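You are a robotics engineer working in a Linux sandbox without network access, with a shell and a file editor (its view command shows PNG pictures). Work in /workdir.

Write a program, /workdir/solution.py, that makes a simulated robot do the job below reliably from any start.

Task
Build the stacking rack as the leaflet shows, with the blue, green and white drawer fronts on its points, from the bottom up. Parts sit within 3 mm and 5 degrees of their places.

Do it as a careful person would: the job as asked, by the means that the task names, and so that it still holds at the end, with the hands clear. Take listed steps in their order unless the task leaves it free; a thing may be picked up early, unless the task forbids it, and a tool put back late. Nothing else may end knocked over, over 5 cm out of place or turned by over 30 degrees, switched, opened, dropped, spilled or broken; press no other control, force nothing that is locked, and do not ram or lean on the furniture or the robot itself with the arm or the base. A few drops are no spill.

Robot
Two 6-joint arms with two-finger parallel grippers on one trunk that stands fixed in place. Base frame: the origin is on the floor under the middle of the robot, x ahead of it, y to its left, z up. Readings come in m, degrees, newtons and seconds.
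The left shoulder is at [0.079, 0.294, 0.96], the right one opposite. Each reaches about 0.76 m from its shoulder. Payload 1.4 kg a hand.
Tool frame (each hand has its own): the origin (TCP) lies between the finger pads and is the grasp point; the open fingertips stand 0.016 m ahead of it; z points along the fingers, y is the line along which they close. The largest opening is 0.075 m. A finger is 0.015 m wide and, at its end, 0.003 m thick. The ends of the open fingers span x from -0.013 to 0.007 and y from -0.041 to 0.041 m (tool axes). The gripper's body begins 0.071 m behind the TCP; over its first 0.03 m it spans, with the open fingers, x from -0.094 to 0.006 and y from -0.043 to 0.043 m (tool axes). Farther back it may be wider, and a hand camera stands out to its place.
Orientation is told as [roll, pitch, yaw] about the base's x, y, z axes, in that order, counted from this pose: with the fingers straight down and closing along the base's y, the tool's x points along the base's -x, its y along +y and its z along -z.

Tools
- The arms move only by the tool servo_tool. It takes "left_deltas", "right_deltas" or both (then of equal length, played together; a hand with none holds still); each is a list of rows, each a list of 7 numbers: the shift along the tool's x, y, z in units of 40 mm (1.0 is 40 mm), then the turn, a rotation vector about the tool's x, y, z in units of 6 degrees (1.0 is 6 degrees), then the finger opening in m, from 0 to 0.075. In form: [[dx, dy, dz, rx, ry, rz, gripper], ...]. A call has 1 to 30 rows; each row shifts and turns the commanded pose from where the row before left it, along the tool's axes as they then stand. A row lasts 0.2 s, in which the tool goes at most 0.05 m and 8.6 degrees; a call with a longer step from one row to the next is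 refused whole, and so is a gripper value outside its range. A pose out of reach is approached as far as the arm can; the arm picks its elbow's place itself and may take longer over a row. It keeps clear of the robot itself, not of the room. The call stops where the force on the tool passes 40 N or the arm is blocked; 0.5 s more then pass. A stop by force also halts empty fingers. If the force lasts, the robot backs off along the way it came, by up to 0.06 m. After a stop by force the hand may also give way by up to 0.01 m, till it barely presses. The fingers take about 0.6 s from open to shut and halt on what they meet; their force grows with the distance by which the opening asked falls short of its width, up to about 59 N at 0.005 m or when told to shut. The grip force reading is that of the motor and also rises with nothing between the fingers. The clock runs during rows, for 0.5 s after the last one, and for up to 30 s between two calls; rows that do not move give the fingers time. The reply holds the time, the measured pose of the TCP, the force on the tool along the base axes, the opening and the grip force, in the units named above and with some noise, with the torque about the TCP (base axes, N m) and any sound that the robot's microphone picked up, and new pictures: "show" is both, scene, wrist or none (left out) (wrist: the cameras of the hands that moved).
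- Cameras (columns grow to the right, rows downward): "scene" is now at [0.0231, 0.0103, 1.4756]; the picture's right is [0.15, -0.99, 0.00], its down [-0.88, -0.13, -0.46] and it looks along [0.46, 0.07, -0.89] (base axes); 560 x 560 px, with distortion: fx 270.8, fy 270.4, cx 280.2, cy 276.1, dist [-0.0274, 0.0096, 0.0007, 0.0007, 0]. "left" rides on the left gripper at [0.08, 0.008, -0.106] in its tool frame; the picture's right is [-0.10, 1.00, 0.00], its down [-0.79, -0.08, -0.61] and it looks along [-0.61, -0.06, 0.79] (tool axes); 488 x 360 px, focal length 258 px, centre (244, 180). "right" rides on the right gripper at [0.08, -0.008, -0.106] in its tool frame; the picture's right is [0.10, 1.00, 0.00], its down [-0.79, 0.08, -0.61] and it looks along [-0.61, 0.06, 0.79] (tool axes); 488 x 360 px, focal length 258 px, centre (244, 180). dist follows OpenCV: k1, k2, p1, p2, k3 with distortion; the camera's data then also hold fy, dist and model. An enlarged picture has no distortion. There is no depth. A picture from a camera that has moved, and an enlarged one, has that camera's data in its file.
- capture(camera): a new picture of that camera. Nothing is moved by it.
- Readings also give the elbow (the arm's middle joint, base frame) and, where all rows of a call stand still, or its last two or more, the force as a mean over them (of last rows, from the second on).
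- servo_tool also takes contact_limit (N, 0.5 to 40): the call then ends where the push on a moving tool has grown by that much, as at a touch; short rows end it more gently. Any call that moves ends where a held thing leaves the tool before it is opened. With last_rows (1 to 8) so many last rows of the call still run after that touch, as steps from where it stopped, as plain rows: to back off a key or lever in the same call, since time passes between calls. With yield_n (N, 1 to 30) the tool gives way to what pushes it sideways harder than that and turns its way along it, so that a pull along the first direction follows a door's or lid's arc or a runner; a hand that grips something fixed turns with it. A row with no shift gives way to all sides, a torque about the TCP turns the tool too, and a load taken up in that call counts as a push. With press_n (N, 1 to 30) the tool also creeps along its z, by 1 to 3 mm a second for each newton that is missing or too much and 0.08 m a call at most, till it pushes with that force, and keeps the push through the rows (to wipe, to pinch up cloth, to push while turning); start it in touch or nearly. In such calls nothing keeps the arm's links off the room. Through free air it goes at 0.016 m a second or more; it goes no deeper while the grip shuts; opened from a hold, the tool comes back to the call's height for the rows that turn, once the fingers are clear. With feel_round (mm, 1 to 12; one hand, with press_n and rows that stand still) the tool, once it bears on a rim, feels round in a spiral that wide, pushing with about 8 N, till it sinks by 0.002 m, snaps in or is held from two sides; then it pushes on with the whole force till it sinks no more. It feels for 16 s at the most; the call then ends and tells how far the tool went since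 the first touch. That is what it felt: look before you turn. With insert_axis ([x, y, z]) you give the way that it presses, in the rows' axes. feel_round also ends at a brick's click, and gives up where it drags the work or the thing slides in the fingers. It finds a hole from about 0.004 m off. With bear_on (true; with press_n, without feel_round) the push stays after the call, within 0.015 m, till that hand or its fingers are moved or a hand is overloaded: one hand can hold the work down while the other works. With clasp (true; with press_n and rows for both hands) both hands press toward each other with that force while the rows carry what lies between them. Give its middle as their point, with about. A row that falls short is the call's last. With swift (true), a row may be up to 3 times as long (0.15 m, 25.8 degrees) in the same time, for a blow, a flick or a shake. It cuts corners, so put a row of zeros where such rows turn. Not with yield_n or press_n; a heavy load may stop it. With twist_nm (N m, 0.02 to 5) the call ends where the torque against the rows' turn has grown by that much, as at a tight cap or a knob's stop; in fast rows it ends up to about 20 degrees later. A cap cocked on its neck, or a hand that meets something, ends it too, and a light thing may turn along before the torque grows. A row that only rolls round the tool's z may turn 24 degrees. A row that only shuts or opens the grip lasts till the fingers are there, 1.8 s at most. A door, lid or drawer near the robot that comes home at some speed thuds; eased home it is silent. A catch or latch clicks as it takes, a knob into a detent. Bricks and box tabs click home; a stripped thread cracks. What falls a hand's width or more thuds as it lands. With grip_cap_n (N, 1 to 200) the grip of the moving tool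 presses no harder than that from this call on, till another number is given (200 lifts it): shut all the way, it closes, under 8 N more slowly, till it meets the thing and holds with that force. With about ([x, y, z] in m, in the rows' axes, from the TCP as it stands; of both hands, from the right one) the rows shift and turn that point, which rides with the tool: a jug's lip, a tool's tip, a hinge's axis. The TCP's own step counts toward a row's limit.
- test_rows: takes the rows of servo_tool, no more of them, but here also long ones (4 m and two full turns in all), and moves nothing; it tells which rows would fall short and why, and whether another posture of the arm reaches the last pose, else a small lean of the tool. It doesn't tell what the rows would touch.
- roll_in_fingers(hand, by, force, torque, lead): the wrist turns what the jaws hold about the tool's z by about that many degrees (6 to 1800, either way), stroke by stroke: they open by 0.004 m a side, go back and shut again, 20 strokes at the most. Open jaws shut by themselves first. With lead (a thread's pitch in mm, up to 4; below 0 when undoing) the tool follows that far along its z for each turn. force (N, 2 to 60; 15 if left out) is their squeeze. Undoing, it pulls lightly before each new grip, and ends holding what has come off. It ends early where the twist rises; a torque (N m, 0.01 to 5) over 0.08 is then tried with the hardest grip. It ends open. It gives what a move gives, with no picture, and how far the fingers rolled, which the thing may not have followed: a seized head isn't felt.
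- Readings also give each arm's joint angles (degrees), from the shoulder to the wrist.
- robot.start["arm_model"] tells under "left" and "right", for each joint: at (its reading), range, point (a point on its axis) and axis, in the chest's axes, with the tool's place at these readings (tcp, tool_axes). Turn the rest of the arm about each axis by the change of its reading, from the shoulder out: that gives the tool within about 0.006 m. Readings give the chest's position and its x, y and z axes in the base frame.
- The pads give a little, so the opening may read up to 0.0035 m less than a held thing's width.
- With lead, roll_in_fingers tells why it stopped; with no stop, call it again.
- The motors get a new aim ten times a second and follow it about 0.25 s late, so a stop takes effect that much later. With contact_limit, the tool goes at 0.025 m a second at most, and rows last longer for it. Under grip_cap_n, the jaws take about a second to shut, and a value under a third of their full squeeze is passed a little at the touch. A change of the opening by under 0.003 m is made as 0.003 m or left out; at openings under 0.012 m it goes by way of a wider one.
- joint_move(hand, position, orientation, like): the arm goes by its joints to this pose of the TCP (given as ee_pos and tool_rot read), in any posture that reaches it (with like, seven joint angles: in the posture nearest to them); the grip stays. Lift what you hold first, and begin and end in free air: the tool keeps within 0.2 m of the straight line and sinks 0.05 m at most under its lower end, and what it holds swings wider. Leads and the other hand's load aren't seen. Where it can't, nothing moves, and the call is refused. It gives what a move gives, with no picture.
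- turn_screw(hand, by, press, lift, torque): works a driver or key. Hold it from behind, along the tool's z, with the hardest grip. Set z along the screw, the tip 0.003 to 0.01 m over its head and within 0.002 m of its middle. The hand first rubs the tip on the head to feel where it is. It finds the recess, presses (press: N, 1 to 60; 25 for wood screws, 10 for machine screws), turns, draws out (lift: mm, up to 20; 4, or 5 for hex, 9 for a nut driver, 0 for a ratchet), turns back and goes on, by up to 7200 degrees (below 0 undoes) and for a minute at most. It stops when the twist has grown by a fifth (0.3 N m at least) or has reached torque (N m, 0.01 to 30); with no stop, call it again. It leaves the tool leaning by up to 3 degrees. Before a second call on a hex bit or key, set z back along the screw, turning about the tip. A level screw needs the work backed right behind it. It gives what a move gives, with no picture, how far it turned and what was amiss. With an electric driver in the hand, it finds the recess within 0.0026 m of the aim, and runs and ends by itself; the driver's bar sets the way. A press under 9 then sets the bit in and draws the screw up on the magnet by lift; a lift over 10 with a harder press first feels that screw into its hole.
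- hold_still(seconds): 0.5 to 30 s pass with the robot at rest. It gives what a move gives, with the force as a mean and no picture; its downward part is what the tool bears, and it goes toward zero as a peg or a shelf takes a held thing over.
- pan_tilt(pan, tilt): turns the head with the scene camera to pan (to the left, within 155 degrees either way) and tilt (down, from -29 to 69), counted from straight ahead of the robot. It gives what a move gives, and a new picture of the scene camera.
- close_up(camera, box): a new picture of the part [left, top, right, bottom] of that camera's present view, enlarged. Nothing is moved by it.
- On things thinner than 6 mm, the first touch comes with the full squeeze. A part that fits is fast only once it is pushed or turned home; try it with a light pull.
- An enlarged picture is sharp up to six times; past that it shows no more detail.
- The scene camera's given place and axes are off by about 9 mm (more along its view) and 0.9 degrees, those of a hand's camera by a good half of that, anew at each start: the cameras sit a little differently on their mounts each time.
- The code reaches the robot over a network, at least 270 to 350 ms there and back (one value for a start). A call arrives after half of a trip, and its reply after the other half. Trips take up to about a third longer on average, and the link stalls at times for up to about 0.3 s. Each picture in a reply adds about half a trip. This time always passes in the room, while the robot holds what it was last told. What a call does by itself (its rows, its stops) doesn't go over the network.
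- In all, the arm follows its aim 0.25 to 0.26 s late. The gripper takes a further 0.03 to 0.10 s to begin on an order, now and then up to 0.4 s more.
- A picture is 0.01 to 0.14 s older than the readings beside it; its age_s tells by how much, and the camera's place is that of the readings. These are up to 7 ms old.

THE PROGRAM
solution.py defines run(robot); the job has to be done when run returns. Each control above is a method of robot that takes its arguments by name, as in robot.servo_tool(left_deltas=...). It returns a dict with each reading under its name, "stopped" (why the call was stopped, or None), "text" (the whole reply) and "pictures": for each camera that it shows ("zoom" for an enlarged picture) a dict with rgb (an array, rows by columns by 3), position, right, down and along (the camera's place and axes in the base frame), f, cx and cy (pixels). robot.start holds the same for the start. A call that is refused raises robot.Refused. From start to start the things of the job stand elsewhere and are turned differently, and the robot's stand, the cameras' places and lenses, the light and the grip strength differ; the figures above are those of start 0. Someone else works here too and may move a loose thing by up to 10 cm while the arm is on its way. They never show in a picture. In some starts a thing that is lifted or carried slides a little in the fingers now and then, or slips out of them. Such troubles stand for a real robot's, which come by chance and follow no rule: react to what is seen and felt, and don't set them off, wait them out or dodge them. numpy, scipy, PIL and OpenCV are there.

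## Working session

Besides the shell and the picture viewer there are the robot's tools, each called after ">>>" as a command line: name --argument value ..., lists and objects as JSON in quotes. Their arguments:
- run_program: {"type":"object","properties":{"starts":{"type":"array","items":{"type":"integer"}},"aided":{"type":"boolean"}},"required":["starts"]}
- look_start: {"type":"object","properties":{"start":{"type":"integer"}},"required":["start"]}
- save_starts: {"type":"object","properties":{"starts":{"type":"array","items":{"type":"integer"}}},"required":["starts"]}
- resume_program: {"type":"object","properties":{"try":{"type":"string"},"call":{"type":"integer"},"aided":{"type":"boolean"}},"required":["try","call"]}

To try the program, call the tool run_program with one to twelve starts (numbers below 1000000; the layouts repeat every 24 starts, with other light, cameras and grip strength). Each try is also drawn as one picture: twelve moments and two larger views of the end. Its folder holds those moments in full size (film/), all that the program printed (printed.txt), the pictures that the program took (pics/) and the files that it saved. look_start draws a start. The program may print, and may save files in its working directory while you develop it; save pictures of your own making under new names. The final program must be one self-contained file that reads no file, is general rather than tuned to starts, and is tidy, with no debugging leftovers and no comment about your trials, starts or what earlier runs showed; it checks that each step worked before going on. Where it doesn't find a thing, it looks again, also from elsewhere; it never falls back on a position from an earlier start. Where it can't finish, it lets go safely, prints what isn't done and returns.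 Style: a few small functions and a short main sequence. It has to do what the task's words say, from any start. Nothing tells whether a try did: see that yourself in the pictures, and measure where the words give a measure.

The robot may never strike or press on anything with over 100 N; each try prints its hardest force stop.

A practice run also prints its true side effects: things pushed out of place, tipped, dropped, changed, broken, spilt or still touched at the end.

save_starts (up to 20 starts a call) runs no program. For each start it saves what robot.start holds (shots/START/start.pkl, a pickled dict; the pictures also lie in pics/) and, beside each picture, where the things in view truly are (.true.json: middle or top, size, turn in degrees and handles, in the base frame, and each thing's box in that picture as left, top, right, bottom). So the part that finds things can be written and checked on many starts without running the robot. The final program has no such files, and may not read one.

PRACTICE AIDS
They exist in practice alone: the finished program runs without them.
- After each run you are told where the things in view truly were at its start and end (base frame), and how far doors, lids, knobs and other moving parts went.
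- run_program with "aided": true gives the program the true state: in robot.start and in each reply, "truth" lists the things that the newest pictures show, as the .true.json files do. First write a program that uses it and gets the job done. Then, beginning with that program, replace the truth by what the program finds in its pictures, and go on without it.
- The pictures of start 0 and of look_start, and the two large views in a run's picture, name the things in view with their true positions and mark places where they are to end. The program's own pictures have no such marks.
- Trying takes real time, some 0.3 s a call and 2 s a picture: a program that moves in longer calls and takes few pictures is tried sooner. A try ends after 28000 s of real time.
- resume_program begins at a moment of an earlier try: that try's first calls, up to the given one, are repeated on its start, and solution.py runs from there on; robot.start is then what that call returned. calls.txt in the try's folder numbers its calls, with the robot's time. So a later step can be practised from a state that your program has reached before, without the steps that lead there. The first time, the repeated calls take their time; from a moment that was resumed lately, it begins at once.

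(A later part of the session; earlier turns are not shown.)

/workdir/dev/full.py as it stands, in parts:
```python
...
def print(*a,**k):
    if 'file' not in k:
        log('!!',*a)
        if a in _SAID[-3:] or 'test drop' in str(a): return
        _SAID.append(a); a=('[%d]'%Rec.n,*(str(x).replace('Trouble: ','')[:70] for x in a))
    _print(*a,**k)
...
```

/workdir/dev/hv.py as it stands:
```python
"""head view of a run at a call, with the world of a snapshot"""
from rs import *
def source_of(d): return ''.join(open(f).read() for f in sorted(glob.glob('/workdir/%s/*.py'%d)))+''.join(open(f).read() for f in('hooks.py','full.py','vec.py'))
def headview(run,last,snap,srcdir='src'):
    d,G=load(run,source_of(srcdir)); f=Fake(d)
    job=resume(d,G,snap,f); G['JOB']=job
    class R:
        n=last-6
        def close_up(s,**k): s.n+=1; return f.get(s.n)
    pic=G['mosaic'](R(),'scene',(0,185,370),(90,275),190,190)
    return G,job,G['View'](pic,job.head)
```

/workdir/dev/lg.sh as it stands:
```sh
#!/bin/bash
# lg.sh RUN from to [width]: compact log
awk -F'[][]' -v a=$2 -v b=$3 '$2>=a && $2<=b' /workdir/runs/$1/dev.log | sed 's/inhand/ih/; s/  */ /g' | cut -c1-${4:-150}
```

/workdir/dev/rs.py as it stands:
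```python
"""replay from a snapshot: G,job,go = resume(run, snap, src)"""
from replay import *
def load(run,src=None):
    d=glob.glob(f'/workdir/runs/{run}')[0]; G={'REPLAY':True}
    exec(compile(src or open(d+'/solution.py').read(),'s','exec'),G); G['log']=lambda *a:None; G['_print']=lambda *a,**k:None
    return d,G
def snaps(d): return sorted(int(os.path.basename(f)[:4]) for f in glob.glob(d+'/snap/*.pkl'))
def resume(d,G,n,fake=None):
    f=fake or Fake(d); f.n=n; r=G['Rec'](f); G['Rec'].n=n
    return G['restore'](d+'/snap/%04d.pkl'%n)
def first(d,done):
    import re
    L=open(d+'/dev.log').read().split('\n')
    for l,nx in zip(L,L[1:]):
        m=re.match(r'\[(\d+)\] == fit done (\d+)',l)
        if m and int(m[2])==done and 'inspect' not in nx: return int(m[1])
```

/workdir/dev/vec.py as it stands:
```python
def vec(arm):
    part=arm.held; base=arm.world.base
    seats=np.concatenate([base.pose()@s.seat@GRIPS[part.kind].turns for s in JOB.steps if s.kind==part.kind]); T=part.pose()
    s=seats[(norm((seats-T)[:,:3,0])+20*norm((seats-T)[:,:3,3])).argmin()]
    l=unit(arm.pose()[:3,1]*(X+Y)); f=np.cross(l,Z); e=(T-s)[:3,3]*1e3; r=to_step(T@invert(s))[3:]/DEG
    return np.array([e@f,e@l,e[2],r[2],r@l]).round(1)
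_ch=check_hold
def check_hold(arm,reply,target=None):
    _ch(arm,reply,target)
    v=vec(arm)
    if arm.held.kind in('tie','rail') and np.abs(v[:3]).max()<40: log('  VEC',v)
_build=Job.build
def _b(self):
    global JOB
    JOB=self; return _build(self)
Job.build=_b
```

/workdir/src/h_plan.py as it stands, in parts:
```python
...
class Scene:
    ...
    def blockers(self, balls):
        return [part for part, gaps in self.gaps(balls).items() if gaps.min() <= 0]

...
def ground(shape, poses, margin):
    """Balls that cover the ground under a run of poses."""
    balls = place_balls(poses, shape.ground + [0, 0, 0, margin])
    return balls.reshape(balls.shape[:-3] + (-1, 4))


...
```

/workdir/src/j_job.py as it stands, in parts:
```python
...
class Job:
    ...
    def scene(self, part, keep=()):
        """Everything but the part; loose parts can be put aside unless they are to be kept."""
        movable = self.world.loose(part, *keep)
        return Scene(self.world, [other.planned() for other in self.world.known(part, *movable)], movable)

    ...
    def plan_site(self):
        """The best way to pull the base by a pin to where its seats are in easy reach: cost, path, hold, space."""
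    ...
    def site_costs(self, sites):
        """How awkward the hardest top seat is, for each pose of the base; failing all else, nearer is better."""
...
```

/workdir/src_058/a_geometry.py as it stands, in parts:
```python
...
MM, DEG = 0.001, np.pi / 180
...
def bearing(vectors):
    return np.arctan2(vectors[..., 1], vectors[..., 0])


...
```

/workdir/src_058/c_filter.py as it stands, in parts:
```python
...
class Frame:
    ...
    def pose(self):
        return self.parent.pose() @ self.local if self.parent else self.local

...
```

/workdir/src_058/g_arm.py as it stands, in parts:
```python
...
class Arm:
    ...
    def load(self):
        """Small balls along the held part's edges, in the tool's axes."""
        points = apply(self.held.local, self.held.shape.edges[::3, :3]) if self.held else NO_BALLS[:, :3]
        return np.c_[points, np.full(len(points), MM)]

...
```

>>> run_program --starts '[459,461,467,468,469,470,471,472,473,480,481,482]' --aided true

```text
start 459: the program ran to its end; ended at 1144 s after 481 calls; force stops 0; side effects: none; picture: runs/061_start459/film.png
truly, at the start (base frame, m): rack base middle [0.495, 0.3, 0.764], turned -90.0 degrees; pointed rail middle [0.356, 0.051, 0.751], turned 19.0 degrees; pointed rail middle [0.286, -0.004, 0.751], turned 1.0 degrees; blue slab front middle [0.479, 0.636, 0.761], turned -87.0 degrees; rack post middle [0.344, -0.107, 0.785], turned -118.0 degrees; rack post middle [0.446, -0.108, 0.785], turned -99.0 degrees; rack post middle [0.509, -0.094, 0.785], turned -107.0 degrees; rack post middle [0.558, -0.102, 0.785], turned -77.0 degrees; pointed rail middle [0.457, 0.013, 0.751], turned 156.0 degrees; pointed rail middle [0.75, 0.241, 0.751], turned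 -112.0 degrees; green slab front middle [0.62, 0.657, 0.761], turned -101.0 degrees; rack post middle [0.35, -0.172, 0.785], turned -80.0 degrees; rack post middle [0.491, -0.198, 0.785], turned -86.0 degrees; rack post middle [0.618, -0.15, 0.785], turned -67.0 degrees; rack post middle [0.569, -0.163, 0.785], turned -77.0 degrees; pointed rail middle [0.549, 0.037, 0.751], turned 169.0 degrees
truly, at the end (base frame, m): rack base middle [0.408, 0.244, 0.764], turned -46.0 degrees; pointed rail middle [0.467, 0.183, 0.771], turned 134.0 degrees; pointed rail middle [0.349, 0.305, 0.771], turned 134.0 degrees; blue slab front middle [0.407, 0.244, 0.803], turned -46.0 degrees; rack post middle [0.303, 0.261, 0.817], turned -169.0 degrees; rack post middle [0.513, 0.227, 0.891], turned 10.0 degrees; pointed rail middle [0.468, 0.183, 0.845], turned -46.0 degrees; pointed rail middle [0.349, 0.306, 0.919], turned -46.0 degrees; green slab front middle [0.408, 0.244, 0.877], turned -46.0 degrees; rack post middle [0.421, 0.138, 0.817], turned -140.0 degrees; rack post middle [0.421, 0.138, 0.891], turned -87.0 degrees; rack post middle [0.303, 0.261, 0.891], turned 15.0 degrees; pointed rail middle [0.35, 0.306, 0.845], turned -46.0 degrees; pointed rail middle [0.467, 0.183, 0.919], turned -46.0 degrees; white slab front middle [0.409, 0.244, 0.951], turned -46.0 degrees; tie bar middle [0.455, 0.289, 0.926], turned -46.0 degrees
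[481] The rack is built.

start 461: the program ran to its end; ended at 1617 s after 670 calls; force stops 0; side effects: none; picture: runs/061_start461/film.png
truly, at the start (base frame, m): rack base middle [0.502, 0.299, 0.764], turned -92.0 degrees; pointed rail middle [0.316, 0.012, 0.751], turned 18.0 degrees; pointed rail middle [0.398, 0.024, 0.751], turned -4.0 degrees; blue slab front middle [0.493, 0.664, 0.761], turned -102.0 degrees; rack post middle [0.349, -0.108, 0.785], turned -88.0 degrees; rack post middle [0.481, -0.046, 0.785], turned -100.0 degrees; rack post middle [0.43, -0.092, 0.785], turned -75.0 degrees; rack post middle [0.549, -0.1, 0.785], turned -105.0 degrees; pointed rail middle [0.549, 0.082, 0.751], turned 29.0 degrees; pointed rail middle [0.352, -0.157, 0.751], turned 84.0 degrees; green slab front middle [0.642, 0.654, 0.761], turned -85.0 degrees; rack post middle [0.411, -0.208, 0.785], turned -87.0 degrees; rack post middle [0.487, -0.208, 0.785], turned -86.0 degrees; rack post middle [0.494, -0.118, 0.785], turned -58.0 degrees; rack post middle [0.573, -0.148, 0.785], turned -115.0 degrees; pointed rail middle [0.761, 0.082, 0.751], turned -65.0 degrees
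truly, at the end (base frame, m): rack base middle [0.495, 0.403, 0.764], turned -136.0 degrees; pointed rail middle [0.557, 0.463, 0.845], turned 44.0 degrees; blue slab front middle [0.495, 0.403, 0.803], turned -136.0 degrees; rack post middle [0.478, 0.298, 0.817], turned -106.0 degrees; pointed rail middle [0.434, 0.344, 0.771], turned 44.0 degrees; pointed rail middle [0.434, 0.345, 0.845], turned 44.0 degrees; green slab front middle [0.495, 0.405, 0.877], turned -136.0 degrees; rack post middle [0.601, 0.417, 0.891], turned -63.0 degrees; rack post middle [0.478, 0.298, 0.891], turned -82.0 degrees; rack post middle [0.389, 0.391, 0.817], turned 90.0 degrees; rack post middle [0.389, 0.391, 0.891], turned 20.0 degrees; pointed rail middle [0.434, 0.344, 0.919], turned -137.0 degrees; pointed rail middle [0.557, 0.463, 0.919], turned -136.0 degrees; white slab front middle [0.495, 0.404, 0.951], turned 44.0 degrees; tie bar middle [0.451, 0.45, 0.926], turned -136.0 degrees; tie bar middle [0.54, 0.357, 0.926], turned -136.0 degrees
[106] the rail is not where it was expected.
[148] the fingers missed the green front.
[670] The rack is built.

start 467: the program ran to its end; ended at 1222 s after 457 calls; force stops 0; side effects: none; picture: runs/061_start467/film.png
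truly, at the start (base frame, m): rack base middle [0.494, 0.189, 0.764], turned 119.0 degrees; pointed rail middle [0.273, -0.015, 0.751], turned -171.0 degrees; pointed rail middle [0.334, -0.06, 0.751], turned 0.0 degrees; blue slab front middle [0.425, 0.543, 0.761], turned -88.0 degrees; rack post middle [0.266, -0.181, 0.785], turned -59.0 degrees; rack post middle [0.377, -0.084, 0.785], turned -83.0 degrees; rack post middle [0.441, -0.101, 0.785], turned -119.0 degrees; rack post middle [0.454, -0.211, 0.785], turned -110.0 degrees; pointed rail middle [0.576, -0.077, 0.751], turned 64.0 degrees; pointed rail middle [0.44, -0.364, 0.751], turned 117.0 degrees; green slab front middle [0.558, 0.475, 0.761], turned -81.0 degrees; rack post middle [0.266, -0.124, 0.785], turned -91.0 degrees; rack post middle [0.358, -0.257, 0.785], turned -68.0 degrees; rack post middle [0.538, -0.19, 0.785], turned -74.0 degrees; rack post middle [0.512, -0.247, 0.785], turned -62.0 degrees; pointed rail middle [0.662, -0.22, 0.751], turned -23.0 degrees
truly, at the end (base frame, m): rack base middle [0.494, 0.189, 0.764], turned 119.0 degrees; pointed rail middle [0.535, 0.115, 0.771], turned -61.0 degrees; pointed rail middle [0.535, 0.116, 0.845], turned 120.0 degrees; blue slab front middle [0.495, 0.189, 0.803], turned -61.0 degrees; rack post middle [0.396, 0.233, 0.817], turned -39.0 degrees; pointed rail middle [0.452, 0.264, 0.771], turned 119.0 degrees; pointed rail middle [0.535, 0.116, 0.919], turned 119.0 degrees; green slab front middle [0.495, 0.19, 0.877], turned -61.0 degrees; rack post middle [0.48, 0.084, 0.817], turned -108.0 degrees; rack post middle [0.591, 0.147, 0.891], turned 40.0 degrees; rack post middle [0.396, 0.233, 0.891], turned 18.0 degrees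; rack post middle [0.479, 0.084, 0.891], turned -20.0 degrees; pointed rail middle [0.452, 0.265, 0.919], turned -61.0 degrees; pointed rail middle [0.452, 0.264, 0.845], turned -61.0 degrees; white slab front middle [0.493, 0.191, 0.951], turned 119.0 degrees; tie bar middle [0.55, 0.221, 0.926], turned -61.0 degrees
[457] The rack is built.

start 468: the program ran to its end; ended at 1214 s after 527 calls; force stops 0; side effects: none; picture: runs/061_start468/film.png
truly, at the start (base frame, m): rack base middle [0.563, 0.286, 0.764], turned -113.0 degrees; pointed rail middle [0.323, -0.028, 0.751], turned -8.0 degrees; pointed rail middle [0.394, -0.049, 0.751], turned -5.0 degrees; blue slab front middle [0.49, 0.604, 0.761], turned -94.0 degrees; rack post middle [0.295, -0.158, 0.785], turned -73.0 degrees; rack post middle [0.429, -0.163, 0.785], turned -88.0 degrees; rack post middle [0.601, -0.109, 0.785], turned -76.0 degrees; rack post middle [0.498, -0.132, 0.785], turned -120.0 degrees; pointed rail middle [0.448, 0.01, 0.751], turned 2.0 degrees; pointed rail middle [0.523, 0.003, 0.751], turned -19.0 degrees; rack post middle [0.37, -0.18, 0.785], turned -83.0 degrees; rack post middle [0.417, -0.213, 0.785], turned -83.0 degrees; rack post middle [0.496, -0.177, 0.785], turned -76.0 degrees; rack post middle [0.643, -0.236, 0.785], turned -67.0 degrees; pointed rail middle [0.671, 0.031, 0.751], turned -75.0 degrees; pointed rail middle [0.553, -0.307, 0.751], turned 85.0 degrees
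truly, at the end (base frame, m): rack base middle [0.495, 0.316, 0.764], turned -151.0 degrees; pointed rail middle [0.569, 0.357, 0.771], turned 29.0 degrees; pointed rail middle [0.421, 0.275, 0.771], turned 29.0 degrees; blue slab front middle [0.495, 0.317, 0.803], turned -151.0 degrees; rack post middle [0.452, 0.219, 0.817], turned -94.0 degrees; rack post middle [0.452, 0.219, 0.891], turned -33.0 degrees; rack post middle [0.39, 0.331, 0.817], turned 31.0 degrees; pointed rail middle [0.569, 0.357, 0.845], turned 29.0 degrees; pointed rail middle [0.421, 0.275, 0.845], turned 29.0 degrees; green slab front middle [0.494, 0.317, 0.877], turned -150.0 degrees; rack post middle [0.538, 0.414, 0.817], turned 69.0 degrees; rack post middle [0.6, 0.302, 0.891], turned -68.0 degrees; rack post middle [0.539, 0.414, 0.891], turned 60.0 degrees; rack post middle [0.39, 0.331, 0.891], turned 100.0 degrees; pointed rail middle [0.57, 0.358, 0.919], turned -151.0 degrees; pointed rail middle [0.421, 0.275, 0.919], turned 29.0 degrees
[527] The rack is built.

start 469: the program ran to its end; ended at 1405 s after 578 calls; force stops 0; side effects: none; picture: runs/061_start469/film.png
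truly, at the start (base frame, m): rack base middle [0.509, 0.285, 0.764], turned -95.0 degrees; pointed rail middle [0.304, -0.015, 0.751], turned -8.0 degrees; pointed rail middle [0.439, 0.036, 0.751], turned -12.0 degrees; blue slab front middle [0.474, 0.578, 0.761], turned -90.0 degrees; rack post middle [0.311, -0.146, 0.785], turned -122.0 degrees; rack post middle [0.444, -0.08, 0.785], turned -89.0 degrees; rack post middle [0.456, -0.139, 0.785], turned -96.0 degrees; rack post middle [0.619, -0.142, 0.785], turned -58.0 degrees; pointed rail middle [0.681, -0.064, 0.751], turned 86.0 degrees; pointed rail middle [0.523, -0.01, 0.751], turned -5.0 degrees; green slab front middle [0.615, 0.605, 0.761], turned -81.0 degrees; rack post middle [0.352, -0.211, 0.785], turned -105.0 degrees; rack post middle [0.539, -0.156, 0.785], turned -106.0 degrees; rack post middle [0.438, -0.208, 0.785], turned -123.0 degrees; rack post middle [0.533, -0.21, 0.785], turned -109.0 degrees; pointed rail middle [0.754, 0.16, 0.751], turned -62.0 degrees
truly, at the end (base frame, m): rack base middle [0.436, 0.3, 0.764], turned -131.0 degrees; pointed rail middle [0.492, 0.365, 0.771], turned 49.0 degrees; pointed rail middle [0.381, 0.236, 0.771], turned 50.0 degrees; blue slab front middle [0.436, 0.3, 0.803], turned -131.0 degrees; rack post middle [0.443, 0.407, 0.817], turned 76.0 degrees; rack post middle [0.333, 0.277, 0.817], turned -76.0 degrees; rack post middle [0.333, 0.277, 0.891], turned 6.0 degrees; pointed rail middle [0.382, 0.235, 0.919], turned 49.0 degrees; pointed rail middle [0.492, 0.365, 0.845], turned 50.0 degrees; green slab front middle [0.437, 0.301, 0.877], turned -130.0 degrees; rack post middle [0.43, 0.194, 0.817], turned -86.0 degrees; rack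 post middle [0.443, 0.406, 0.891], turned 37.0 degrees; rack post middle [0.54, 0.324, 0.891], turned -117.0 degrees; rack post middle [0.43, 0.194, 0.891], turned -99.0 degrees; pointed rail middle [0.381, 0.236, 0.845], turned -131.0 degrees; pointed rail middle [0.492, 0.365, 0.919], turned 49.0 degrees
[135] the blue front is not where it was expected.
[444] the left arm fell short: stopped in row 8 (left hand): the held thing 
[578] The rack is built.

start 470: the program ran to its end; ended at 1781 s after 738 calls; force stops 0; side effects: none; picture: runs/061_start470/film.png
truly, at the start (base frame, m): rack base middle [0.511, 0.251, 0.764], turned 168.0 degrees; pointed rail middle [0.285, -0.08, 0.751], turned 3.0 degrees; pointed rail middle [0.337, -0.078, 0.751], turned 3.0 degrees; blue slab front middle [0.429, 0.498, 0.761], turned -91.0 degrees; rack post middle [0.303, -0.197, 0.785], turned -72.0 degrees; rack post middle [0.363, -0.202, 0.785], turned -80.0 degrees; rack post middle [0.568, -0.18, 0.785], turned -66.0 degrees; rack post middle [0.478, -0.14, 0.785], turned -59.0 degrees; pointed rail middle [0.404, -0.064, 0.751], turned 0.0 degrees; pointed rail middle [0.482, 0.016, 0.751], turned 180.0 degrees; green slab front middle [0.575, 0.51, 0.761], turned -94.0 degrees; rack post middle [0.248, -0.286, 0.785], turned -80.0 degrees; rack post middle [0.429, -0.307, 0.785], turned -105.0 degrees; rack post middle [0.366, -0.255, 0.785], turned -102.0 degrees; rack post middle [0.517, -0.196, 0.785], turned -109.0 degrees; pointed rail middle [0.737, 0.116, 0.751], turned 133.0 degrees
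truly, at the end (base frame, m): rack base middle [0.426, 0.236, 0.764], turned -158.0 degrees; pointed rail middle [0.505, 0.269, 0.771], turned 22.0 degrees; pointed rail middle [0.348, 0.204, 0.771], turned 22.0 degrees; blue slab front middle [0.426, 0.237, 0.803], turned -157.0 degrees; rack post middle [0.481, 0.328, 0.817], turned 66.0 degrees; rack post middle [0.481, 0.328, 0.891], turned -84.0 degrees; rack post middle [0.372, 0.145, 0.817], turned 40.0 degrees; pointed rail middle [0.505, 0.268, 0.845], turned 22.0 degrees; pointed rail middle [0.348, 0.204, 0.845], turned -157.0 degrees; green slab front middle [0.426, 0.237, 0.877], turned -157.0 degrees; rack post middle [0.323, 0.263, 0.891], turned -78.0 degrees; rack post middle [0.372, 0.145, 0.891], turned 43.0 degrees; rack post middle [0.529, 0.21, 0.891], turned -100.0 degrees; rack post middle [0.323, 0.263, 0.817], turned -14.0 degrees; pointed rail middle [0.347, 0.204, 0.919], turned 23.0 degrees; pointed rail middle [0.505, 0.269, 0.919], turned -158.0 degrees
[562] the tie does not sit right.
[697] the left arm has no clear path.
[738] The rack is built.

start 471: the program ran to its end; ended at 1200 s after 515 calls; force stops 0; side effects: none; picture: runs/061_start471/film.png
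truly, at the start (base frame, m): rack base middle [0.481, 0.272, 0.764], turned 87.0 degrees; pointed rail middle [0.273, 0.048, 0.751], turned 0.0 degrees; pointed rail middle [0.378, 0.037, 0.751], turned 157.0 degrees; blue slab front middle [0.438, 0.597, 0.761], turned -87.0 degrees; rack post middle [0.272, -0.159, 0.785], turned -107.0 degrees; rack post middle [0.342, -0.115, 0.785], turned -87.0 degrees; rack post middle [0.503, -0.092, 0.785], turned -123.0 degrees; rack post middle [0.627, -0.097, 0.785], turned -96.0 degrees; pointed rail middle [0.335, -0.32, 0.751], turned 91.0 degrees; pointed rail middle [0.45, -0.01, 0.751], turned 0.0 degrees; rack post middle [0.418, -0.143, 0.785], turned -68.0 degrees; rack post middle [0.462, -0.259, 0.785], turned -77.0 degrees; rack post middle [0.395, -0.098, 0.785], turned -102.0 degrees; rack post middle [0.535, -0.232, 0.785], turned -61.0 degrees; pointed rail middle [0.499, 0.029, 0.751], turned 177.0 degrees; pointed rail middle [0.641, 0.056, 0.751], turned -145.0 degrees
truly, at the end (base frame, m): rack base middle [0.382, 0.292, 0.764], turned 40.0 degrees; pointed rail middle [0.318, 0.237, 0.771], turned 40.0 degrees; pointed rail middle [0.447, 0.347, 0.771], turned -140.0 degrees; blue slab front middle [0.382, 0.292, 0.803], turned -139.0 degrees; rack post middle [0.406, 0.395, 0.817], turned 148.0 degrees; rack post middle [0.489, 0.298, 0.891], turned -128.0 degrees; rack post middle [0.276, 0.286, 0.891], turned -9.0 degrees; pointed rail middle [0.318, 0.237, 0.919], turned 40.0 degrees; pointed rail middle [0.317, 0.237, 0.845], turned 40.0 degrees; green slab front middle [0.381, 0.292, 0.877], turned 41.0 degrees; rack post middle [0.276, 0.286, 0.817], turned 64.0 degrees; rack post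 middle [0.406, 0.395, 0.891], turned 85.0 degrees; rack post middle [0.359, 0.188, 0.817], turned -86.0 degrees; rack post middle [0.359, 0.188, 0.891], turned -33.0 degrees; pointed rail middle [0.447, 0.346, 0.845], turned -140.0 degrees; pointed rail middle [0.448, 0.346, 0.919], turned -140.0 degrees
[501] the tie does not sit right.
[515] The rack is built.

start 472: the program ran to its end; ended at 918 s after 372 calls; force stops 0; side effects: none; picture: runs/061_start472/film.png
truly, at the start (base frame, m): rack base middle [0.496, 0.31, 0.764], turned -86.0 degrees; pointed rail middle [0.297, 0.127, 0.751], turned 179.0 degrees; pointed rail middle [0.503, 0.135, 0.751], turned -84.0 degrees; blue slab front middle [0.486, 0.608, 0.761], turned -89.0 degrees; rack post middle [0.33, -0.082, 0.785], turned -83.0 degrees; rack post middle [0.371, -0.091, 0.785], turned -90.0 degrees; rack post middle [0.436, -0.096, 0.785], turned -53.0 degrees; rack post middle [0.594, -0.099, 0.785], turned -110.0 degrees; pointed rail middle [0.422, 0.022, 0.751], turned 115.0 degrees; pointed rail middle [0.717, 0.1, 0.751], turned 38.0 degrees; green slab front middle [0.619, 0.612, 0.761], turned -96.0 degrees; rack post middle [0.365, -0.202, 0.785], turned -65.0 degrees; rack post middle [0.412, -0.14, 0.785], turned -80.0 degrees; rack post middle [0.539, -0.113, 0.785], turned -127.0 degrees; rack post middle [0.651, -0.122, 0.785], turned -90.0 degrees; pointed rail middle [0.475, -0.293, 0.751], turned 97.0 degrees
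truly, at the end (base frame, m): rack base middle [0.407, 0.283, 0.764], turned -58.0 degrees; pointed rail middle [0.297, 0.127, 0.751], turned 179.0 degrees; pointed rail middle [0.503, 0.135, 0.751], turned -84.0 degrees; blue slab front middle [0.418, 0.278, 0.803], turned -63.0 degrees; rack post middle [0.595, 0.243, 0.751], turned -79.0 degrees; rack post middle [0.371, -0.091, 0.785], turned -90.0 degrees; rack post middle [0.436, -0.096, 0.785], turned -53.0 degrees; rack post middle [0.594, -0.099, 0.785], turned -110.0 degrees; pointed rail middle [0.362, 0.355, 0.771], turned 122.0 degrees; pointed rail middle [0.717, 0.1, 0.751], turned 38.0 degrees; green slab front middle [0.619, 0.612, 0.761], turned -96.0 degrees; rack post middle [0.365, -0.202, 0.785], turned -65.0 degrees; rack post middle [0.412, -0.14, 0.785], turned -80.0 degrees; rack post middle [0.539, -0.113, 0.785], turned -127.0 degrees; rack post middle [0.651, -0.122, 0.785], turned -90.0 degrees; pointed rail middle [0.475, -0.293, 0.751], turned 97.0 degrees
[113] the rail is not where it was expected.
[188] the post cannot be lined up.
[212] the post does not go home.
[344] Giving up: the work makes no headway.
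[372] Not fitted: post, post, post, post, rail, rail, green front, post, pos

start 473: the program ran to its end; ended at 1155 s after 489 calls; force stops 0; side effects: none; picture: runs/061_start473/film.png
truly, at the start (base frame, m): rack base middle [0.556, 0.17, 0.764], turned 172.0 degrees; pointed rail middle [0.298, -0.217, 0.751], turned 166.0 degrees; pointed rail middle [0.367, -0.101, 0.751], turned 4.0 degrees; blue slab front middle [0.464, 0.514, 0.761], turned -90.0 degrees; rack post middle [0.369, -0.218, 0.785], turned -83.0 degrees; rack post middle [0.514, -0.202, 0.785], turned -53.0 degrees; rack post middle [0.43, -0.236, 0.785], turned -55.0 degrees; rack post middle [0.517, -0.256, 0.785], turned -87.0 degrees; pointed rail middle [0.463, -0.046, 0.751], turned -19.0 degrees; pointed rail middle [0.407, -0.381, 0.751], turned -96.0 degrees; green slab front middle [0.599, 0.475, 0.761], turned -96.0 degrees; rack post middle [0.371, -0.269, 0.785], turned -56.0 degrees; rack post middle [0.42, -0.288, 0.785], turned -91.0 degrees; rack post middle [0.573, -0.22, 0.785], turned -93.0 degrees; rack post middle [0.538, -0.295, 0.785], turned -80.0 degrees; pointed rail middle [0.591, -0.11, 0.751], turned 3.0 degrees
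truly, at the end (base frame, m): rack base middle [0.465, 0.163, 0.764], turned -155.0 degrees; pointed rail middle [0.543, 0.198, 0.771], turned 24.0 degrees; blue slab front middle [0.464, 0.163, 0.803], turned -155.0 degrees; rack post middle [0.361, 0.186, 0.891], turned 15.0 degrees; pointed rail middle [0.388, 0.127, 0.771], turned 25.0 degrees; pointed rail middle [0.388, 0.127, 0.845], turned 25.0 degrees; green slab front middle [0.466, 0.163, 0.877], turned -155.0 degrees; rack post middle [0.569, 0.14, 0.891], turned -48.0 degrees; rack post middle [0.415, 0.069, 0.817], turned -80.0 degrees; rack post middle [0.361, 0.186, 0.817], turned 4.0 degrees; rack post middle [0.414, 0.069, 0.891], turned 65.0 degrees; pointed rail middle [0.542, 0.198, 0.919], turned 25.0 degrees; pointed rail middle [0.387, 0.127, 0.919], turned 25.0 degrees; white slab front middle [0.465, 0.163, 0.951], turned -155.0 degrees; tie bar middle [0.438, 0.221, 0.926], turned 25.0 degrees; tie bar middle [0.491, 0.105, 0.926], turned 25.0 degrees
[453] the tie does not sit right.
[489] The rack is built.

start 480: the program ran to its end; ended at 1427 s after 606 calls; force stops 0; side effects: none; picture: runs/061_start480/film.png
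truly, at the start (base frame, m): rack base middle [0.588, 0.299, 0.764], turned -93.0 degrees; pointed rail middle [0.446, 0.032, 0.751], turned 77.0 degrees; pointed rail middle [0.564, -0.056, 0.751], turned -94.0 degrees; blue slab front middle [0.524, 0.576, 0.761], turned -86.0 degrees; rack post middle [0.37, -0.079, 0.785], turned -122.0 degrees; rack post middle [0.426, -0.055, 0.785], turned -61.0 degrees; rack post middle [0.517, -0.158, 0.785], turned -93.0 degrees; rack post middle [0.627, -0.151, 0.785], turned -101.0 degrees; pointed rail middle [0.486, 0.101, 0.751], turned -90.0 degrees; pointed rail middle [0.446, -0.306, 0.751], turned 77.0 degrees; green slab front middle [0.655, 0.57, 0.761], turned -85.0 degrees; rack post middle [0.404, -0.132, 0.785], turned -107.0 degrees; rack post middle [0.465, -0.166, 0.785], turned -115.0 degrees; rack post middle [0.507, -0.206, 0.785], turned -89.0 degrees; rack post middle [0.653, -0.212, 0.785], turned -54.0 degrees; pointed rail middle [0.765, 0.176, 0.751], turned 44.0 degrees
truly, at the end (base frame, m): rack base middle [0.475, 0.272, 0.764], turned -54.0 degrees; pointed rail middle [0.426, 0.341, 0.771], turned 126.0 degrees; pointed rail middle [0.426, 0.341, 0.845], turned -54.0 degrees; blue slab front middle [0.476, 0.271, 0.803], turned -54.0 degrees; rack post middle [0.473, 0.166, 0.817], turned -129.0 degrees; rack post middle [0.577, 0.24, 0.891], turned -16.0 degrees; pointed rail middle [0.524, 0.203, 0.919], turned -54.0 degrees; pointed rail middle [0.426, 0.342, 0.919], turned 126.0 degrees; green slab front middle [0.476, 0.271, 0.877], turned -55.0 degrees; rack post middle [0.374, 0.303, 0.817], turned -152.0 degrees; rack post middle [0.473, 0.166, 0.891], turned -23.0 degrees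; rack post middle [0.374, 0.304, 0.891], turned -1.0 degrees; pointed rail middle [0.525, 0.203, 0.845], turned 126.0 degrees; pointed rail middle [0.525, 0.203, 0.771], turned 126.0 degrees; white slab front middle [0.475, 0.273, 0.951], turned -54.0 degrees; tie bar middle [0.527, 0.309, 0.926], turned -54.0 degrees
[33] the tie is not where it was expected.
[469] the rail does not go home.
[606] The rack is built.

start 481: the program ran to its end; ended at 1310 s after 528 calls; force stops 0; side effects: none; picture: runs/061_start481/film.png
truly, at the start (base frame, m): rack base middle [0.511, 0.203, 0.764], turned -97.0 degrees; pointed rail middle [0.293, -0.057, 0.751], turned 139.0 degrees; pointed rail middle [0.404, -0.068, 0.751], turned -3.0 degrees; blue slab front middle [0.429, 0.494, 0.761], turned -91.0 degrees; rack post middle [0.303, -0.165, 0.785], turned -85.0 degrees; rack post middle [0.386, -0.187, 0.785], turned -84.0 degrees; rack post middle [0.559, -0.198, 0.785], turned -91.0 degrees; rack post middle [0.475, -0.213, 0.785], turned -57.0 degrees; pointed rail middle [0.522, -0.346, 0.751], turned 36.0 degrees; pointed rail middle [0.473, -0.035, 0.751], turned -2.0 degrees; green slab front middle [0.579, 0.534, 0.761], turned -91.0 degrees; rack post middle [0.259, -0.22, 0.785], turned -106.0 degrees; rack post middle [0.315, -0.286, 0.785], turned -72.0 degrees; rack post middle [0.373, -0.289, 0.785], turned -110.0 degrees; rack post middle [0.4, -0.242, 0.785], turned -75.0 degrees; pointed rail middle [0.531, -0.071, 0.751], turned 175.0 degrees
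truly, at the end (base frame, m): rack base middle [0.412, 0.217, 0.764], turned -53.0 degrees; pointed rail middle [0.463, 0.149, 0.771], turned -53.0 degrees; pointed rail middle [0.361, 0.284, 0.771], turned 127.0 degrees; blue slab front middle [0.412, 0.216, 0.803], turned -53.0 degrees; rack post middle [0.31, 0.246, 0.817], turned -104.0 degrees; rack post middle [0.412, 0.11, 0.891], turned -69.0 degrees; rack post middle [0.412, 0.11, 0.817], turned -5.0 degrees; pointed rail middle [0.463, 0.148, 0.919], turned 127.0 degrees; pointed rail middle [0.463, 0.149, 0.845], turned 127.0 degrees; green slab front middle [0.412, 0.217, 0.877], turned -53.0 degrees; rack post middle [0.412, 0.323, 0.891], turned 55.0 degrees; rack post middle [0.31, 0.247, 0.891], turned 4.0 degrees; rack post middle [0.514, 0.187, 0.891], turned 21.0 degrees; pointed rail middle [0.361, 0.285, 0.845], turned -53.0 degrees; pointed rail middle [0.362, 0.285, 0.919], turned -53.0 degrees; white slab front middle [0.413, 0.216, 0.951], turned -53.0 degrees
[528] The rack is built.

start 482: the program ran to its end; ended at 296 s after 146 calls; force stops 0; side effects: none; picture: runs/061_start482/film.png
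truly, at the start (base frame, m): rack base middle [0.51, 0.265, 0.764], turned -91.0 degrees; pointed rail middle [0.337, -0.011, 0.751], turned -1.0 degrees; pointed rail middle [0.441, 0.049, 0.751], turned 12.0 degrees; blue slab front middle [0.473, 0.554, 0.761], turned -89.0 degrees; rack post middle [0.451, -0.068, 0.785], turned -108.0 degrees; rack post middle [0.376, -0.139, 0.785], turned -107.0 degrees; rack post middle [0.46, -0.132, 0.785], turned -86.0 degrees; rack post middle [0.602, -0.062, 0.785], turned -119.0 degrees; pointed rail middle [0.702, 0.044, 0.751], turned -6.0 degrees; pointed rail middle [0.503, 0.033, 0.751], turned 2.0 degrees; green slab front middle [0.624, 0.575, 0.761], turned -86.0 degrees; rack post middle [0.297, -0.127, 0.785], turned -103.0 degrees; rack post middle [0.426, -0.243, 0.785], turned -69.0 degrees; rack post middle [0.626, -0.135, 0.785], turned -101.0 degrees; rack post middle [0.536, -0.209, 0.785], turned -67.0 degrees; pointed rail middle [0.613, 0.054, 0.751], turned -1.0 degrees
truly, at the end (base frame, m): rack base middle [0.51, 0.265, 0.764], turned -91.0 degrees; pointed rail middle [0.337, -0.011, 0.751], turned -1.0 degrees; pointed rail middle [0.441, 0.049, 0.751], turned 12.0 degrees; blue slab front middle [0.466, 0.676, 0.761], turned -74.0 degrees; rack post middle [0.451, -0.068, 0.785], turned -108.0 degrees; rack post middle [0.376, -0.139, 0.785], turned -107.0 degrees; rack post middle [0.46, -0.132, 0.785], turned -86.0 degrees; rack post middle [0.602, -0.062, 0.785], turned -119.0 degrees; pointed rail middle [0.702, 0.044, 0.751], turned -6.0 degrees; pointed rail middle [0.503, 0.033, 0.751], turned 2.0 degrees; green slab front middle [0.617, 0.572, 0.761], turned -85.0 degrees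; rack post middle [0.297, -0.127, 0.785], turned -103.0 degrees; rack post middle [0.426, -0.243, 0.785], turned -69.0 degrees; rack post middle [0.626, -0.135, 0.785], turned -101.0 degrees; rack post middle [0.536, -0.209, 0.785], turned -67.0 degrees; pointed rail middle [0.613, 0.054, 0.751], turned -1.0 degrees
[54] the left arm fell short: stopped in row 4 (left hand): the held thing 
[89] the left arm fell short: stopped in row 3 (left hand): the held thing 
[98] there is no room to put the green front aside.
[146] Giving up: the work makes no headway.
[146] Not fitted: rail, rail, blue front, post, post, post, post, rail, rail
```

```bash
cd /workdir/dev; ./sm.sh '061*482' | cut -c1-1500; ./sm.sh '061*472' | cut -c1-2600;  ./sm.sh '061*470' | sed 's/.*L:wh3 >\.* S {wh3/{wh3/;' | cut -c1-100; ./sm.sh '061*470' | grep -o '\[5[0-9][0-9]\]L:wh3.*' | cut -c1-1500; ./sm.sh '061*461' | grep -o '\[14[0-9]\]L:gr2.*' | cut -c1-300
```

```text
=== 061_start482
[30]L:bl1 >.. [45]L:ti4 > [53]STOP/SOUND stopped in ro..held thing left the tool; the commanded pose  [54]!! left arm fell short: stopped in row 4 (left hand): held thing left tool; commanded pose S <ti4 0.92/67 table [0.36 0.25 0.74] tilt 0> [63]L:ti4 >.. [79]L:gr2 > [88]STOP/SOUND stopped in ro..held thing left the tool; the commanded pose  [89]!! left arm fell short: stopped in row 3 (left hand): held thing left tool; commanded pose S <gr2 0.98/71 table [0.62 0.58 0.74] tilt 0> [98]!! there is no room to put green front aside. S [104]!! there is no room to put green front aside. S [110]!! there is no room to put green front aside. S [116]!! there is no room to put green front aside. S [122]!! there is no room to put green front aside. S [128]!! there is no room to put green front aside. S [134]!! there is no room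 to put green front aside. S [140]!! there is no room to put green front aside. S [146]!! there is no room to put green front aside. [146]!! Giving up: work makes no headway. [146]!! Not fitted: rail, rail, blue front, post, post, post, post, rail, rail, green front, po END calls 146 cpu 74
=== 061_start472
[30]L:ti5 >.. [45]L:ti4 >.. [60]DRAG [-0.09 -0.02 -0.  ] 31  [60]L:ba0 S [94]L:ra8s >........ [110]L:ra11 [113]!! rail is not where it was expected. S <ra11 0.92/40 table [0.49 0.08 0.74] tilt 0> [122]L:ra11 >........ S [148]L:bl1 >... S {bl1 [-0.8 0.2] true [-0.  0.1]} [171]L:po12 >...... [188]!! post cannot be lined up. >................ [212]!! post does not go home. >................ [236]!! post does not go home. >...... [246]!! post cannot be lined up. >...... [256]!! post cannot be lined up. >...... [266]!! post cannot be lined up. >...... [276]!! post cannot be lined up. >...... [286]!! post cannot be lined up. >................ [310]!! post does not go home. >...... [320]!! post cannot be lined up. >................ [344]!! post does not go home. [344]!! Giving up: work makes no headway. >................ [372]!! Not fitted: post, post, post, post, rail, rail, green front, post, post, post, post, ra END calls 372 cpu 58
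=== 061_start470
{wh3 [-0.1 -0.9] true [-0.3 -1.1]} [545]L:ti4 >........ [562]!! tie does not sit right. S.... [570]P
[522]L:wh3 >..... S {wh3 [-0.1 -0.9] true [-0.3 -1.1]} [545]L:ti4 >........ [562]!! tie does not sit right. S.... [570]PRESS TI4 . S S {wh3 [1.1 -2.9] true [1.1 -2.8]} [592]L:wh3 >... [608]L:ti4 >... [625]L:wh3 >......... [648]L:ti4 >........ S {wh3 [-0.9 -2.1] true [-0.3 -1.1]} [673]L:wh3 >..... [689]L:ti5 > [697]!! left arm has no clear path. >.. S [715]L:ti5 >........ S {wh3 [-0.3 -0.4] true [0.1 -0.2]} [738]!! The rack is built. END calls 738 cpu 109
```

View /workdir/runs/061_start482/film.png

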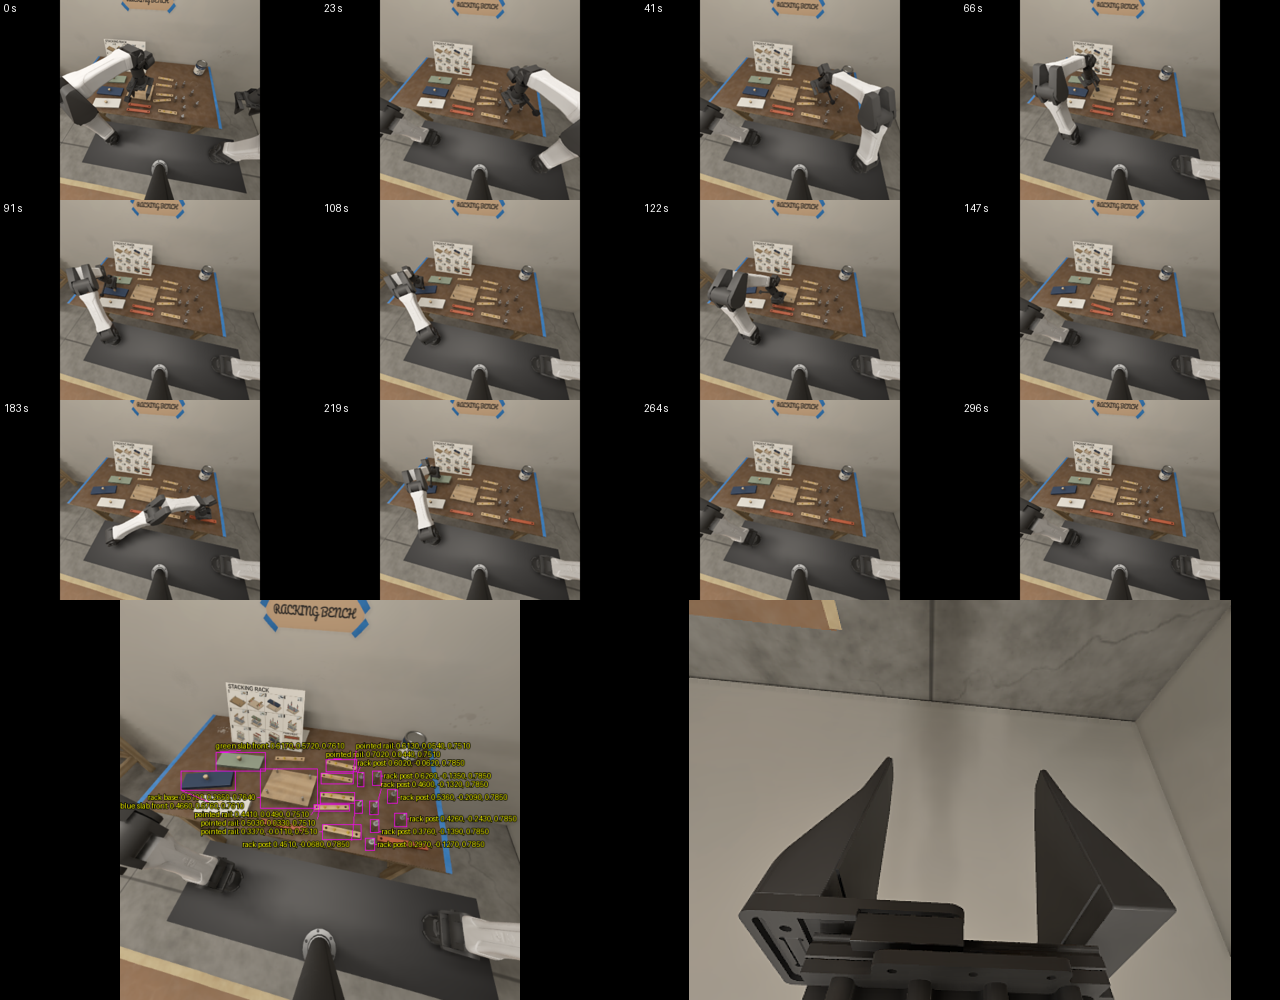

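```bash
cd /workdir/dev; cat > t37.py <<'E'
"""site plans at snapshots: RUN snaps.."""
from hv import *
d,G=load(sys.argv[1],source_of('src'))
globals().update({k:v for k,v in G.items() if not k.startswith('__') and k!='print'})
for n in map(int,sys.argv[2:]):
    job=resume(d,G,n); G['JOB']=job; w=job.world
    c,path,hold,space=job.plan_site()
    print(n,'now',job.site_costs(w.base.pose()).round(2),w.base.pose()[:2,3].round(3),'cost %.1f'%c,path[-1][:2,3].round(3),round(bearing(path[-1][:2,0])/DEG),'site',job.site_costs(path[-1]).round(2),hold.arm.side,[G['tag'](p) for p in job.scene(w.base).blockers(space)],
       'ground',[G['tag'](p) for p in job.scene(w.base).blockers(ground(w.base.shape,path[1:],14*MM))])
E
python3 t37.py 061_start482 30 45 63 79 98 104; ./lg.sh 061_start472 171 214 130 | grep -v "^.[0-9]*. misfit" | head -70
```

```text
30 now 6.83 [0.52 0.27] cost 9.1 [0.51 0.37] 45 site 0.63 left ['bl1', 'gr2', 'ti4'] ground ['bl1', 'gr2', 'ti4']
45 now 6.8 [0.51 0.27] cost 7.2 [0.51 0.37] 45 site 0.64 left ['gr2', 'ti4'] ground ['gr2', 'ti4']
63 now 6.8 [0.51 0.27] cost 7.3 [0.51 0.37] 45 site 0.65 left ['gr2', 'ti4'] ground ['gr2', 'ti4']
79 now 6.79 [0.51 0.27] cost 5.2 [0.51 0.37] 45 site 0.61 left ['gr2'] ground ['gr2']
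98 now 6.79 [0.51 0.27] cost 5.2 [0.51 0.37] 45 site 0.62 left ['gr2'] ground ['gr2']
104 now 6.79 [0.51 0.27] cost 5.3 [0.51 0.37] 45 site 0.62 left ['gr2'] ground ['gr2']
[171] see cam0.1mm/0.00 ba0:0.81 ra6:0.91 ti4:0.90 ra9:0.95 ra10:0.90 bl1:0.96 gr2:0.98 ra7:0.92 wh3:0.99 po13:0.81 po16:0.79 ti5:
[171] FRONT head bl1 [-0.8 0.2] true [-0. 0.1]
[171] offs ra8 [-0.5 0.5 -0.5] ra11 [-0.1 -0.5 -0. ] bl1 [-0.8 0.2 0.1] True
[171] == rescue done 3
[171] == fit done 3
[171] >> clasp left po12 cost 0.0 skew 0 pitch 18 at [ 0.33 -0.08 0.74] grip [ 0. 0. 52.] head -15 t=0
[174] see cam2.3mm/0.43 ra6:0.87 ti5:0.97 po13:0.88 po14:0.80 po16:0.87 po15:0.88 po17:0.83 *po12:0.79
[175] see cam1.4mm/0.25 ti5:0.96 po13:0.88 ra6:0.88 po14:0.92 po16:0.90 po15:0.80 *po12:0.81
[176] see cam0.5mm/0.08 ti5:0.95 po13:0.88 ra6:0.80 po14:0.87 po16:0.92 po15:0.82 *po12:0.87
[180] see cam0.7mm/0.14 ra6:0.84 ti5:0.96 po13:0.89 po15:0.97 po16:0.90 po14:0.68 *po12:0.57 ih [15.5 -4.9 10.3 -2.5 -2.8 0.8]
[180] >> put po12 [0.5 0.25 0.77] t=419
[182] see cam1.6mm/0.14 ra9:0.96 ra10:0.97 ra7:0.88 ba0:0.58 bl1:0.70 ti5:0.97 ra8:0.60 *po12:0.66 ih [ 0.4 -0. 0.1 0.1 -0.2 0.1]
[183] see cam1.4mm/0.13 ra9:0.94 ra10:0.96 ra7:0.84 ba0:0.63 bl1:0.68 ti5:0.97 ra8:0.66 *po12:0.66 ih [ 0.3 -0.1 -0.1 0.2 0. 0. ]
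[184] see cam0.8mm/0.08 ra9:0.96 ra10:0.96 ra7:0.85 ba0:0.63 bl1:0.74 ti5:0.97 ra8:0.63 *po12:0.61 ih [ 0.3 -0. -0.2 0. -0.1 -0. ]
[185] see cam2.7mm/0.41 ra9:0.94 ba0:0.77 ra10:0.95 ra7:0.90 bl1:0.87 ti5:0.89 ra8:0.76 *po12:0.61 ih [ 10.5 -2.1 -1.4 -6. -20.7 -
[186] see cam1.4mm/0.19 ra9:0.94 bl1:0.91 ra10:0.96 ba0:0.90 ra7:0.94 ra11:0.93 ti5:0.93 ra8:0.80 *po12:0.72 ih [ 3.8 -2.4 -0.8 -1
[187] see cam0.5mm/0.11 ra9:0.91 ra10:0.94 bl1:0.93 ba0:0.90 ra7:0.91 ra11:0.95 ti5:0.90 *po12:0.69 ih [ 0.2 -0.2 0.6 0. 0.2 0.1]
[188] see cam0.6mm/0.08 ra9:0.96 ra10:0.95 bl1:0.89 ba0:0.89 ra7:0.95 ra11:0.94 ti5:0.96 ra8:0.77 *po12:0.68 ih [ 0.1 -0.1 -0.3 -0
[188] !! Trouble: the post cannot be lined up.
[190] >> put po12 [0.49 0.45 0.74] t=449
[192] see cam1.6mm/0.61 ra9:0.90 bl1:0.80 ba0:0.92 ra11:0.86 gr2:0.98 wh3:0.94 *po12:0.49 ih [0.1 0.1 0. 0.1 0.1 0.3]
[193] see cam1.9mm/0.23 ra9:0.88 bl1:0.80 ba0:0.84 ra11:0.85 wh3:0.94 *po12:0.39 ih [ 0.1 -0. 0.1 -0. -0. 0. ]
[194] see cam1.2mm/0.10 ra9:0.88 bl1:0.78 ba0:0.90 ra11:0.81 gr2:0.98 wh3:0.96 *po12:0.40 ih [ 0.3 -0.1 0.2 -0. -0.1 0.1]
[195] see cam0.3mm/0.06 ra9:0.84 ba0:0.92 bl1:0.78 ra11:0.86 gr2:0.99 wh3:0.99 *po12:0.42 ih [ 0.1 -0. 0. -0. -0.1 0.1]
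[196] see cam0.2mm/0.01 ra9:0.85 ba0:0.94 bl1:0.78 ra11:0.83 gr2:0.97 wh3:0.99 *po12:0.42 ih [ 0.2 -0.1 0.2 -0. -0.1 0.2]
[197] see cam0.2mm/0.05 ra9:0.87 ba0:0.92 bl1:0.78 ra11:0.87 gr2:0.98 wh3:0.97 *po12:0.42 ih [ 0.1 -0. -0.1 0. 0. 0.1]
[198] see cam0.2mm/0.02 ra9:0.87 ba0:0.90 bl1:0.81 ra11:0.88 gr2:0.98 wh3:0.95 *po12:0.42 ih [ 0.1 -0. 0.1 0. 0.1 0.1]
[199] see cam1.1mm/0.07 ra9:0.86 ba0:0.84 bl1:0.75 ra11:0.86 gr2:0.98 wh3:0.97 *po12:0.42 ih [ 0. -0. 0.1 0. 0.1 0. ]
[201] see cam0.4mm/0.09 ra9:0.86 ba0:0.91 bl1:0.80 ra11:0.88 gr2:0.99 wh3:0.98 *po12:0.44 ih [-0. -0. 0.1 0. 0.1 0.1]
[203] see cam3.3mm/0.18 ra9:0.88 ba0:0.93 bl1:0.78 ra11:0.95 gr2:0.99 wh3:0.97 *po12:0.45 ih [-0. -0.1 0.1 0. 0.1 0.1]
[204] see cam1.6mm/0.16 ra9:0.89 ba0:0.86 bl1:0.74 ra11:0.85 gr2:0.99 wh3:0.94 *po12:0.40 ih [ 0. -0. 0. -0. 0. -0.]
[205] see cam1.1mm/0.27 ra9:0.90 ba0:0.89 bl1:0.77 ra11:0.84 gr2:0.98 wh3:0.94 *po12:0.53 ih [ 0.3 -0. -0.5 -0.1 -0.4 0.1]
[206] see cam1.5mm/0.18 ra9:0.90 ba0:0.94 bl1:0.79 ra11:0.88 gr2:0.99 wh3:0.96 *po12:0.44 ih [ 0.1 -0. -0.2 -0. -0.1 0.1]
[207] see cam0.3mm/0.09 ra9:0.87 ba0:0.91 bl1:0.79 ra11:0.83 gr2:0.99 wh3:0.99 *po12:0.44 ih [ 0.1 0. -0.1 0. 0. 0.1]
[208] see cam0.2mm/0.08 ra9:0.88 ba0:0.93 bl1:0.76 ra11:0.86 gr2:0.99 wh3:0.99 *po12:0.43 ih [-0. 0. 0.1 0. 0.1 0.1]
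[209] see cam0.2mm/0.03 ra9:0.82 ba0:0.90 bl1:0.75 ra11:0.79 gr2:0.99 wh3:0.96 *po12:0.48 ih [ 0. 0. -0.1 -0. -0.1 0.1]
[210] see cam1.0mm/0.13 ra9:0.80 bl1:0.81 ba0:0.88 ra11:0.90 gr2:0.99 wh3:0.96 *po12:0.42 ih [ 0.1 0. -0.1 -0. -0. 0. ]
[212] see cam0.2mm/0.03 ra9:0.76 bl1:0.82 ba0:0.90 ra11:0.88 gr2:0.99 wh3:0.99 *po12:0.42 ih [ 0. 0. -0.1 -0. -0.1 0.1]
[212] !! Trouble: the post does not go home.
[214] >> put po12 [0.47 0.53 0.74] t=507
```

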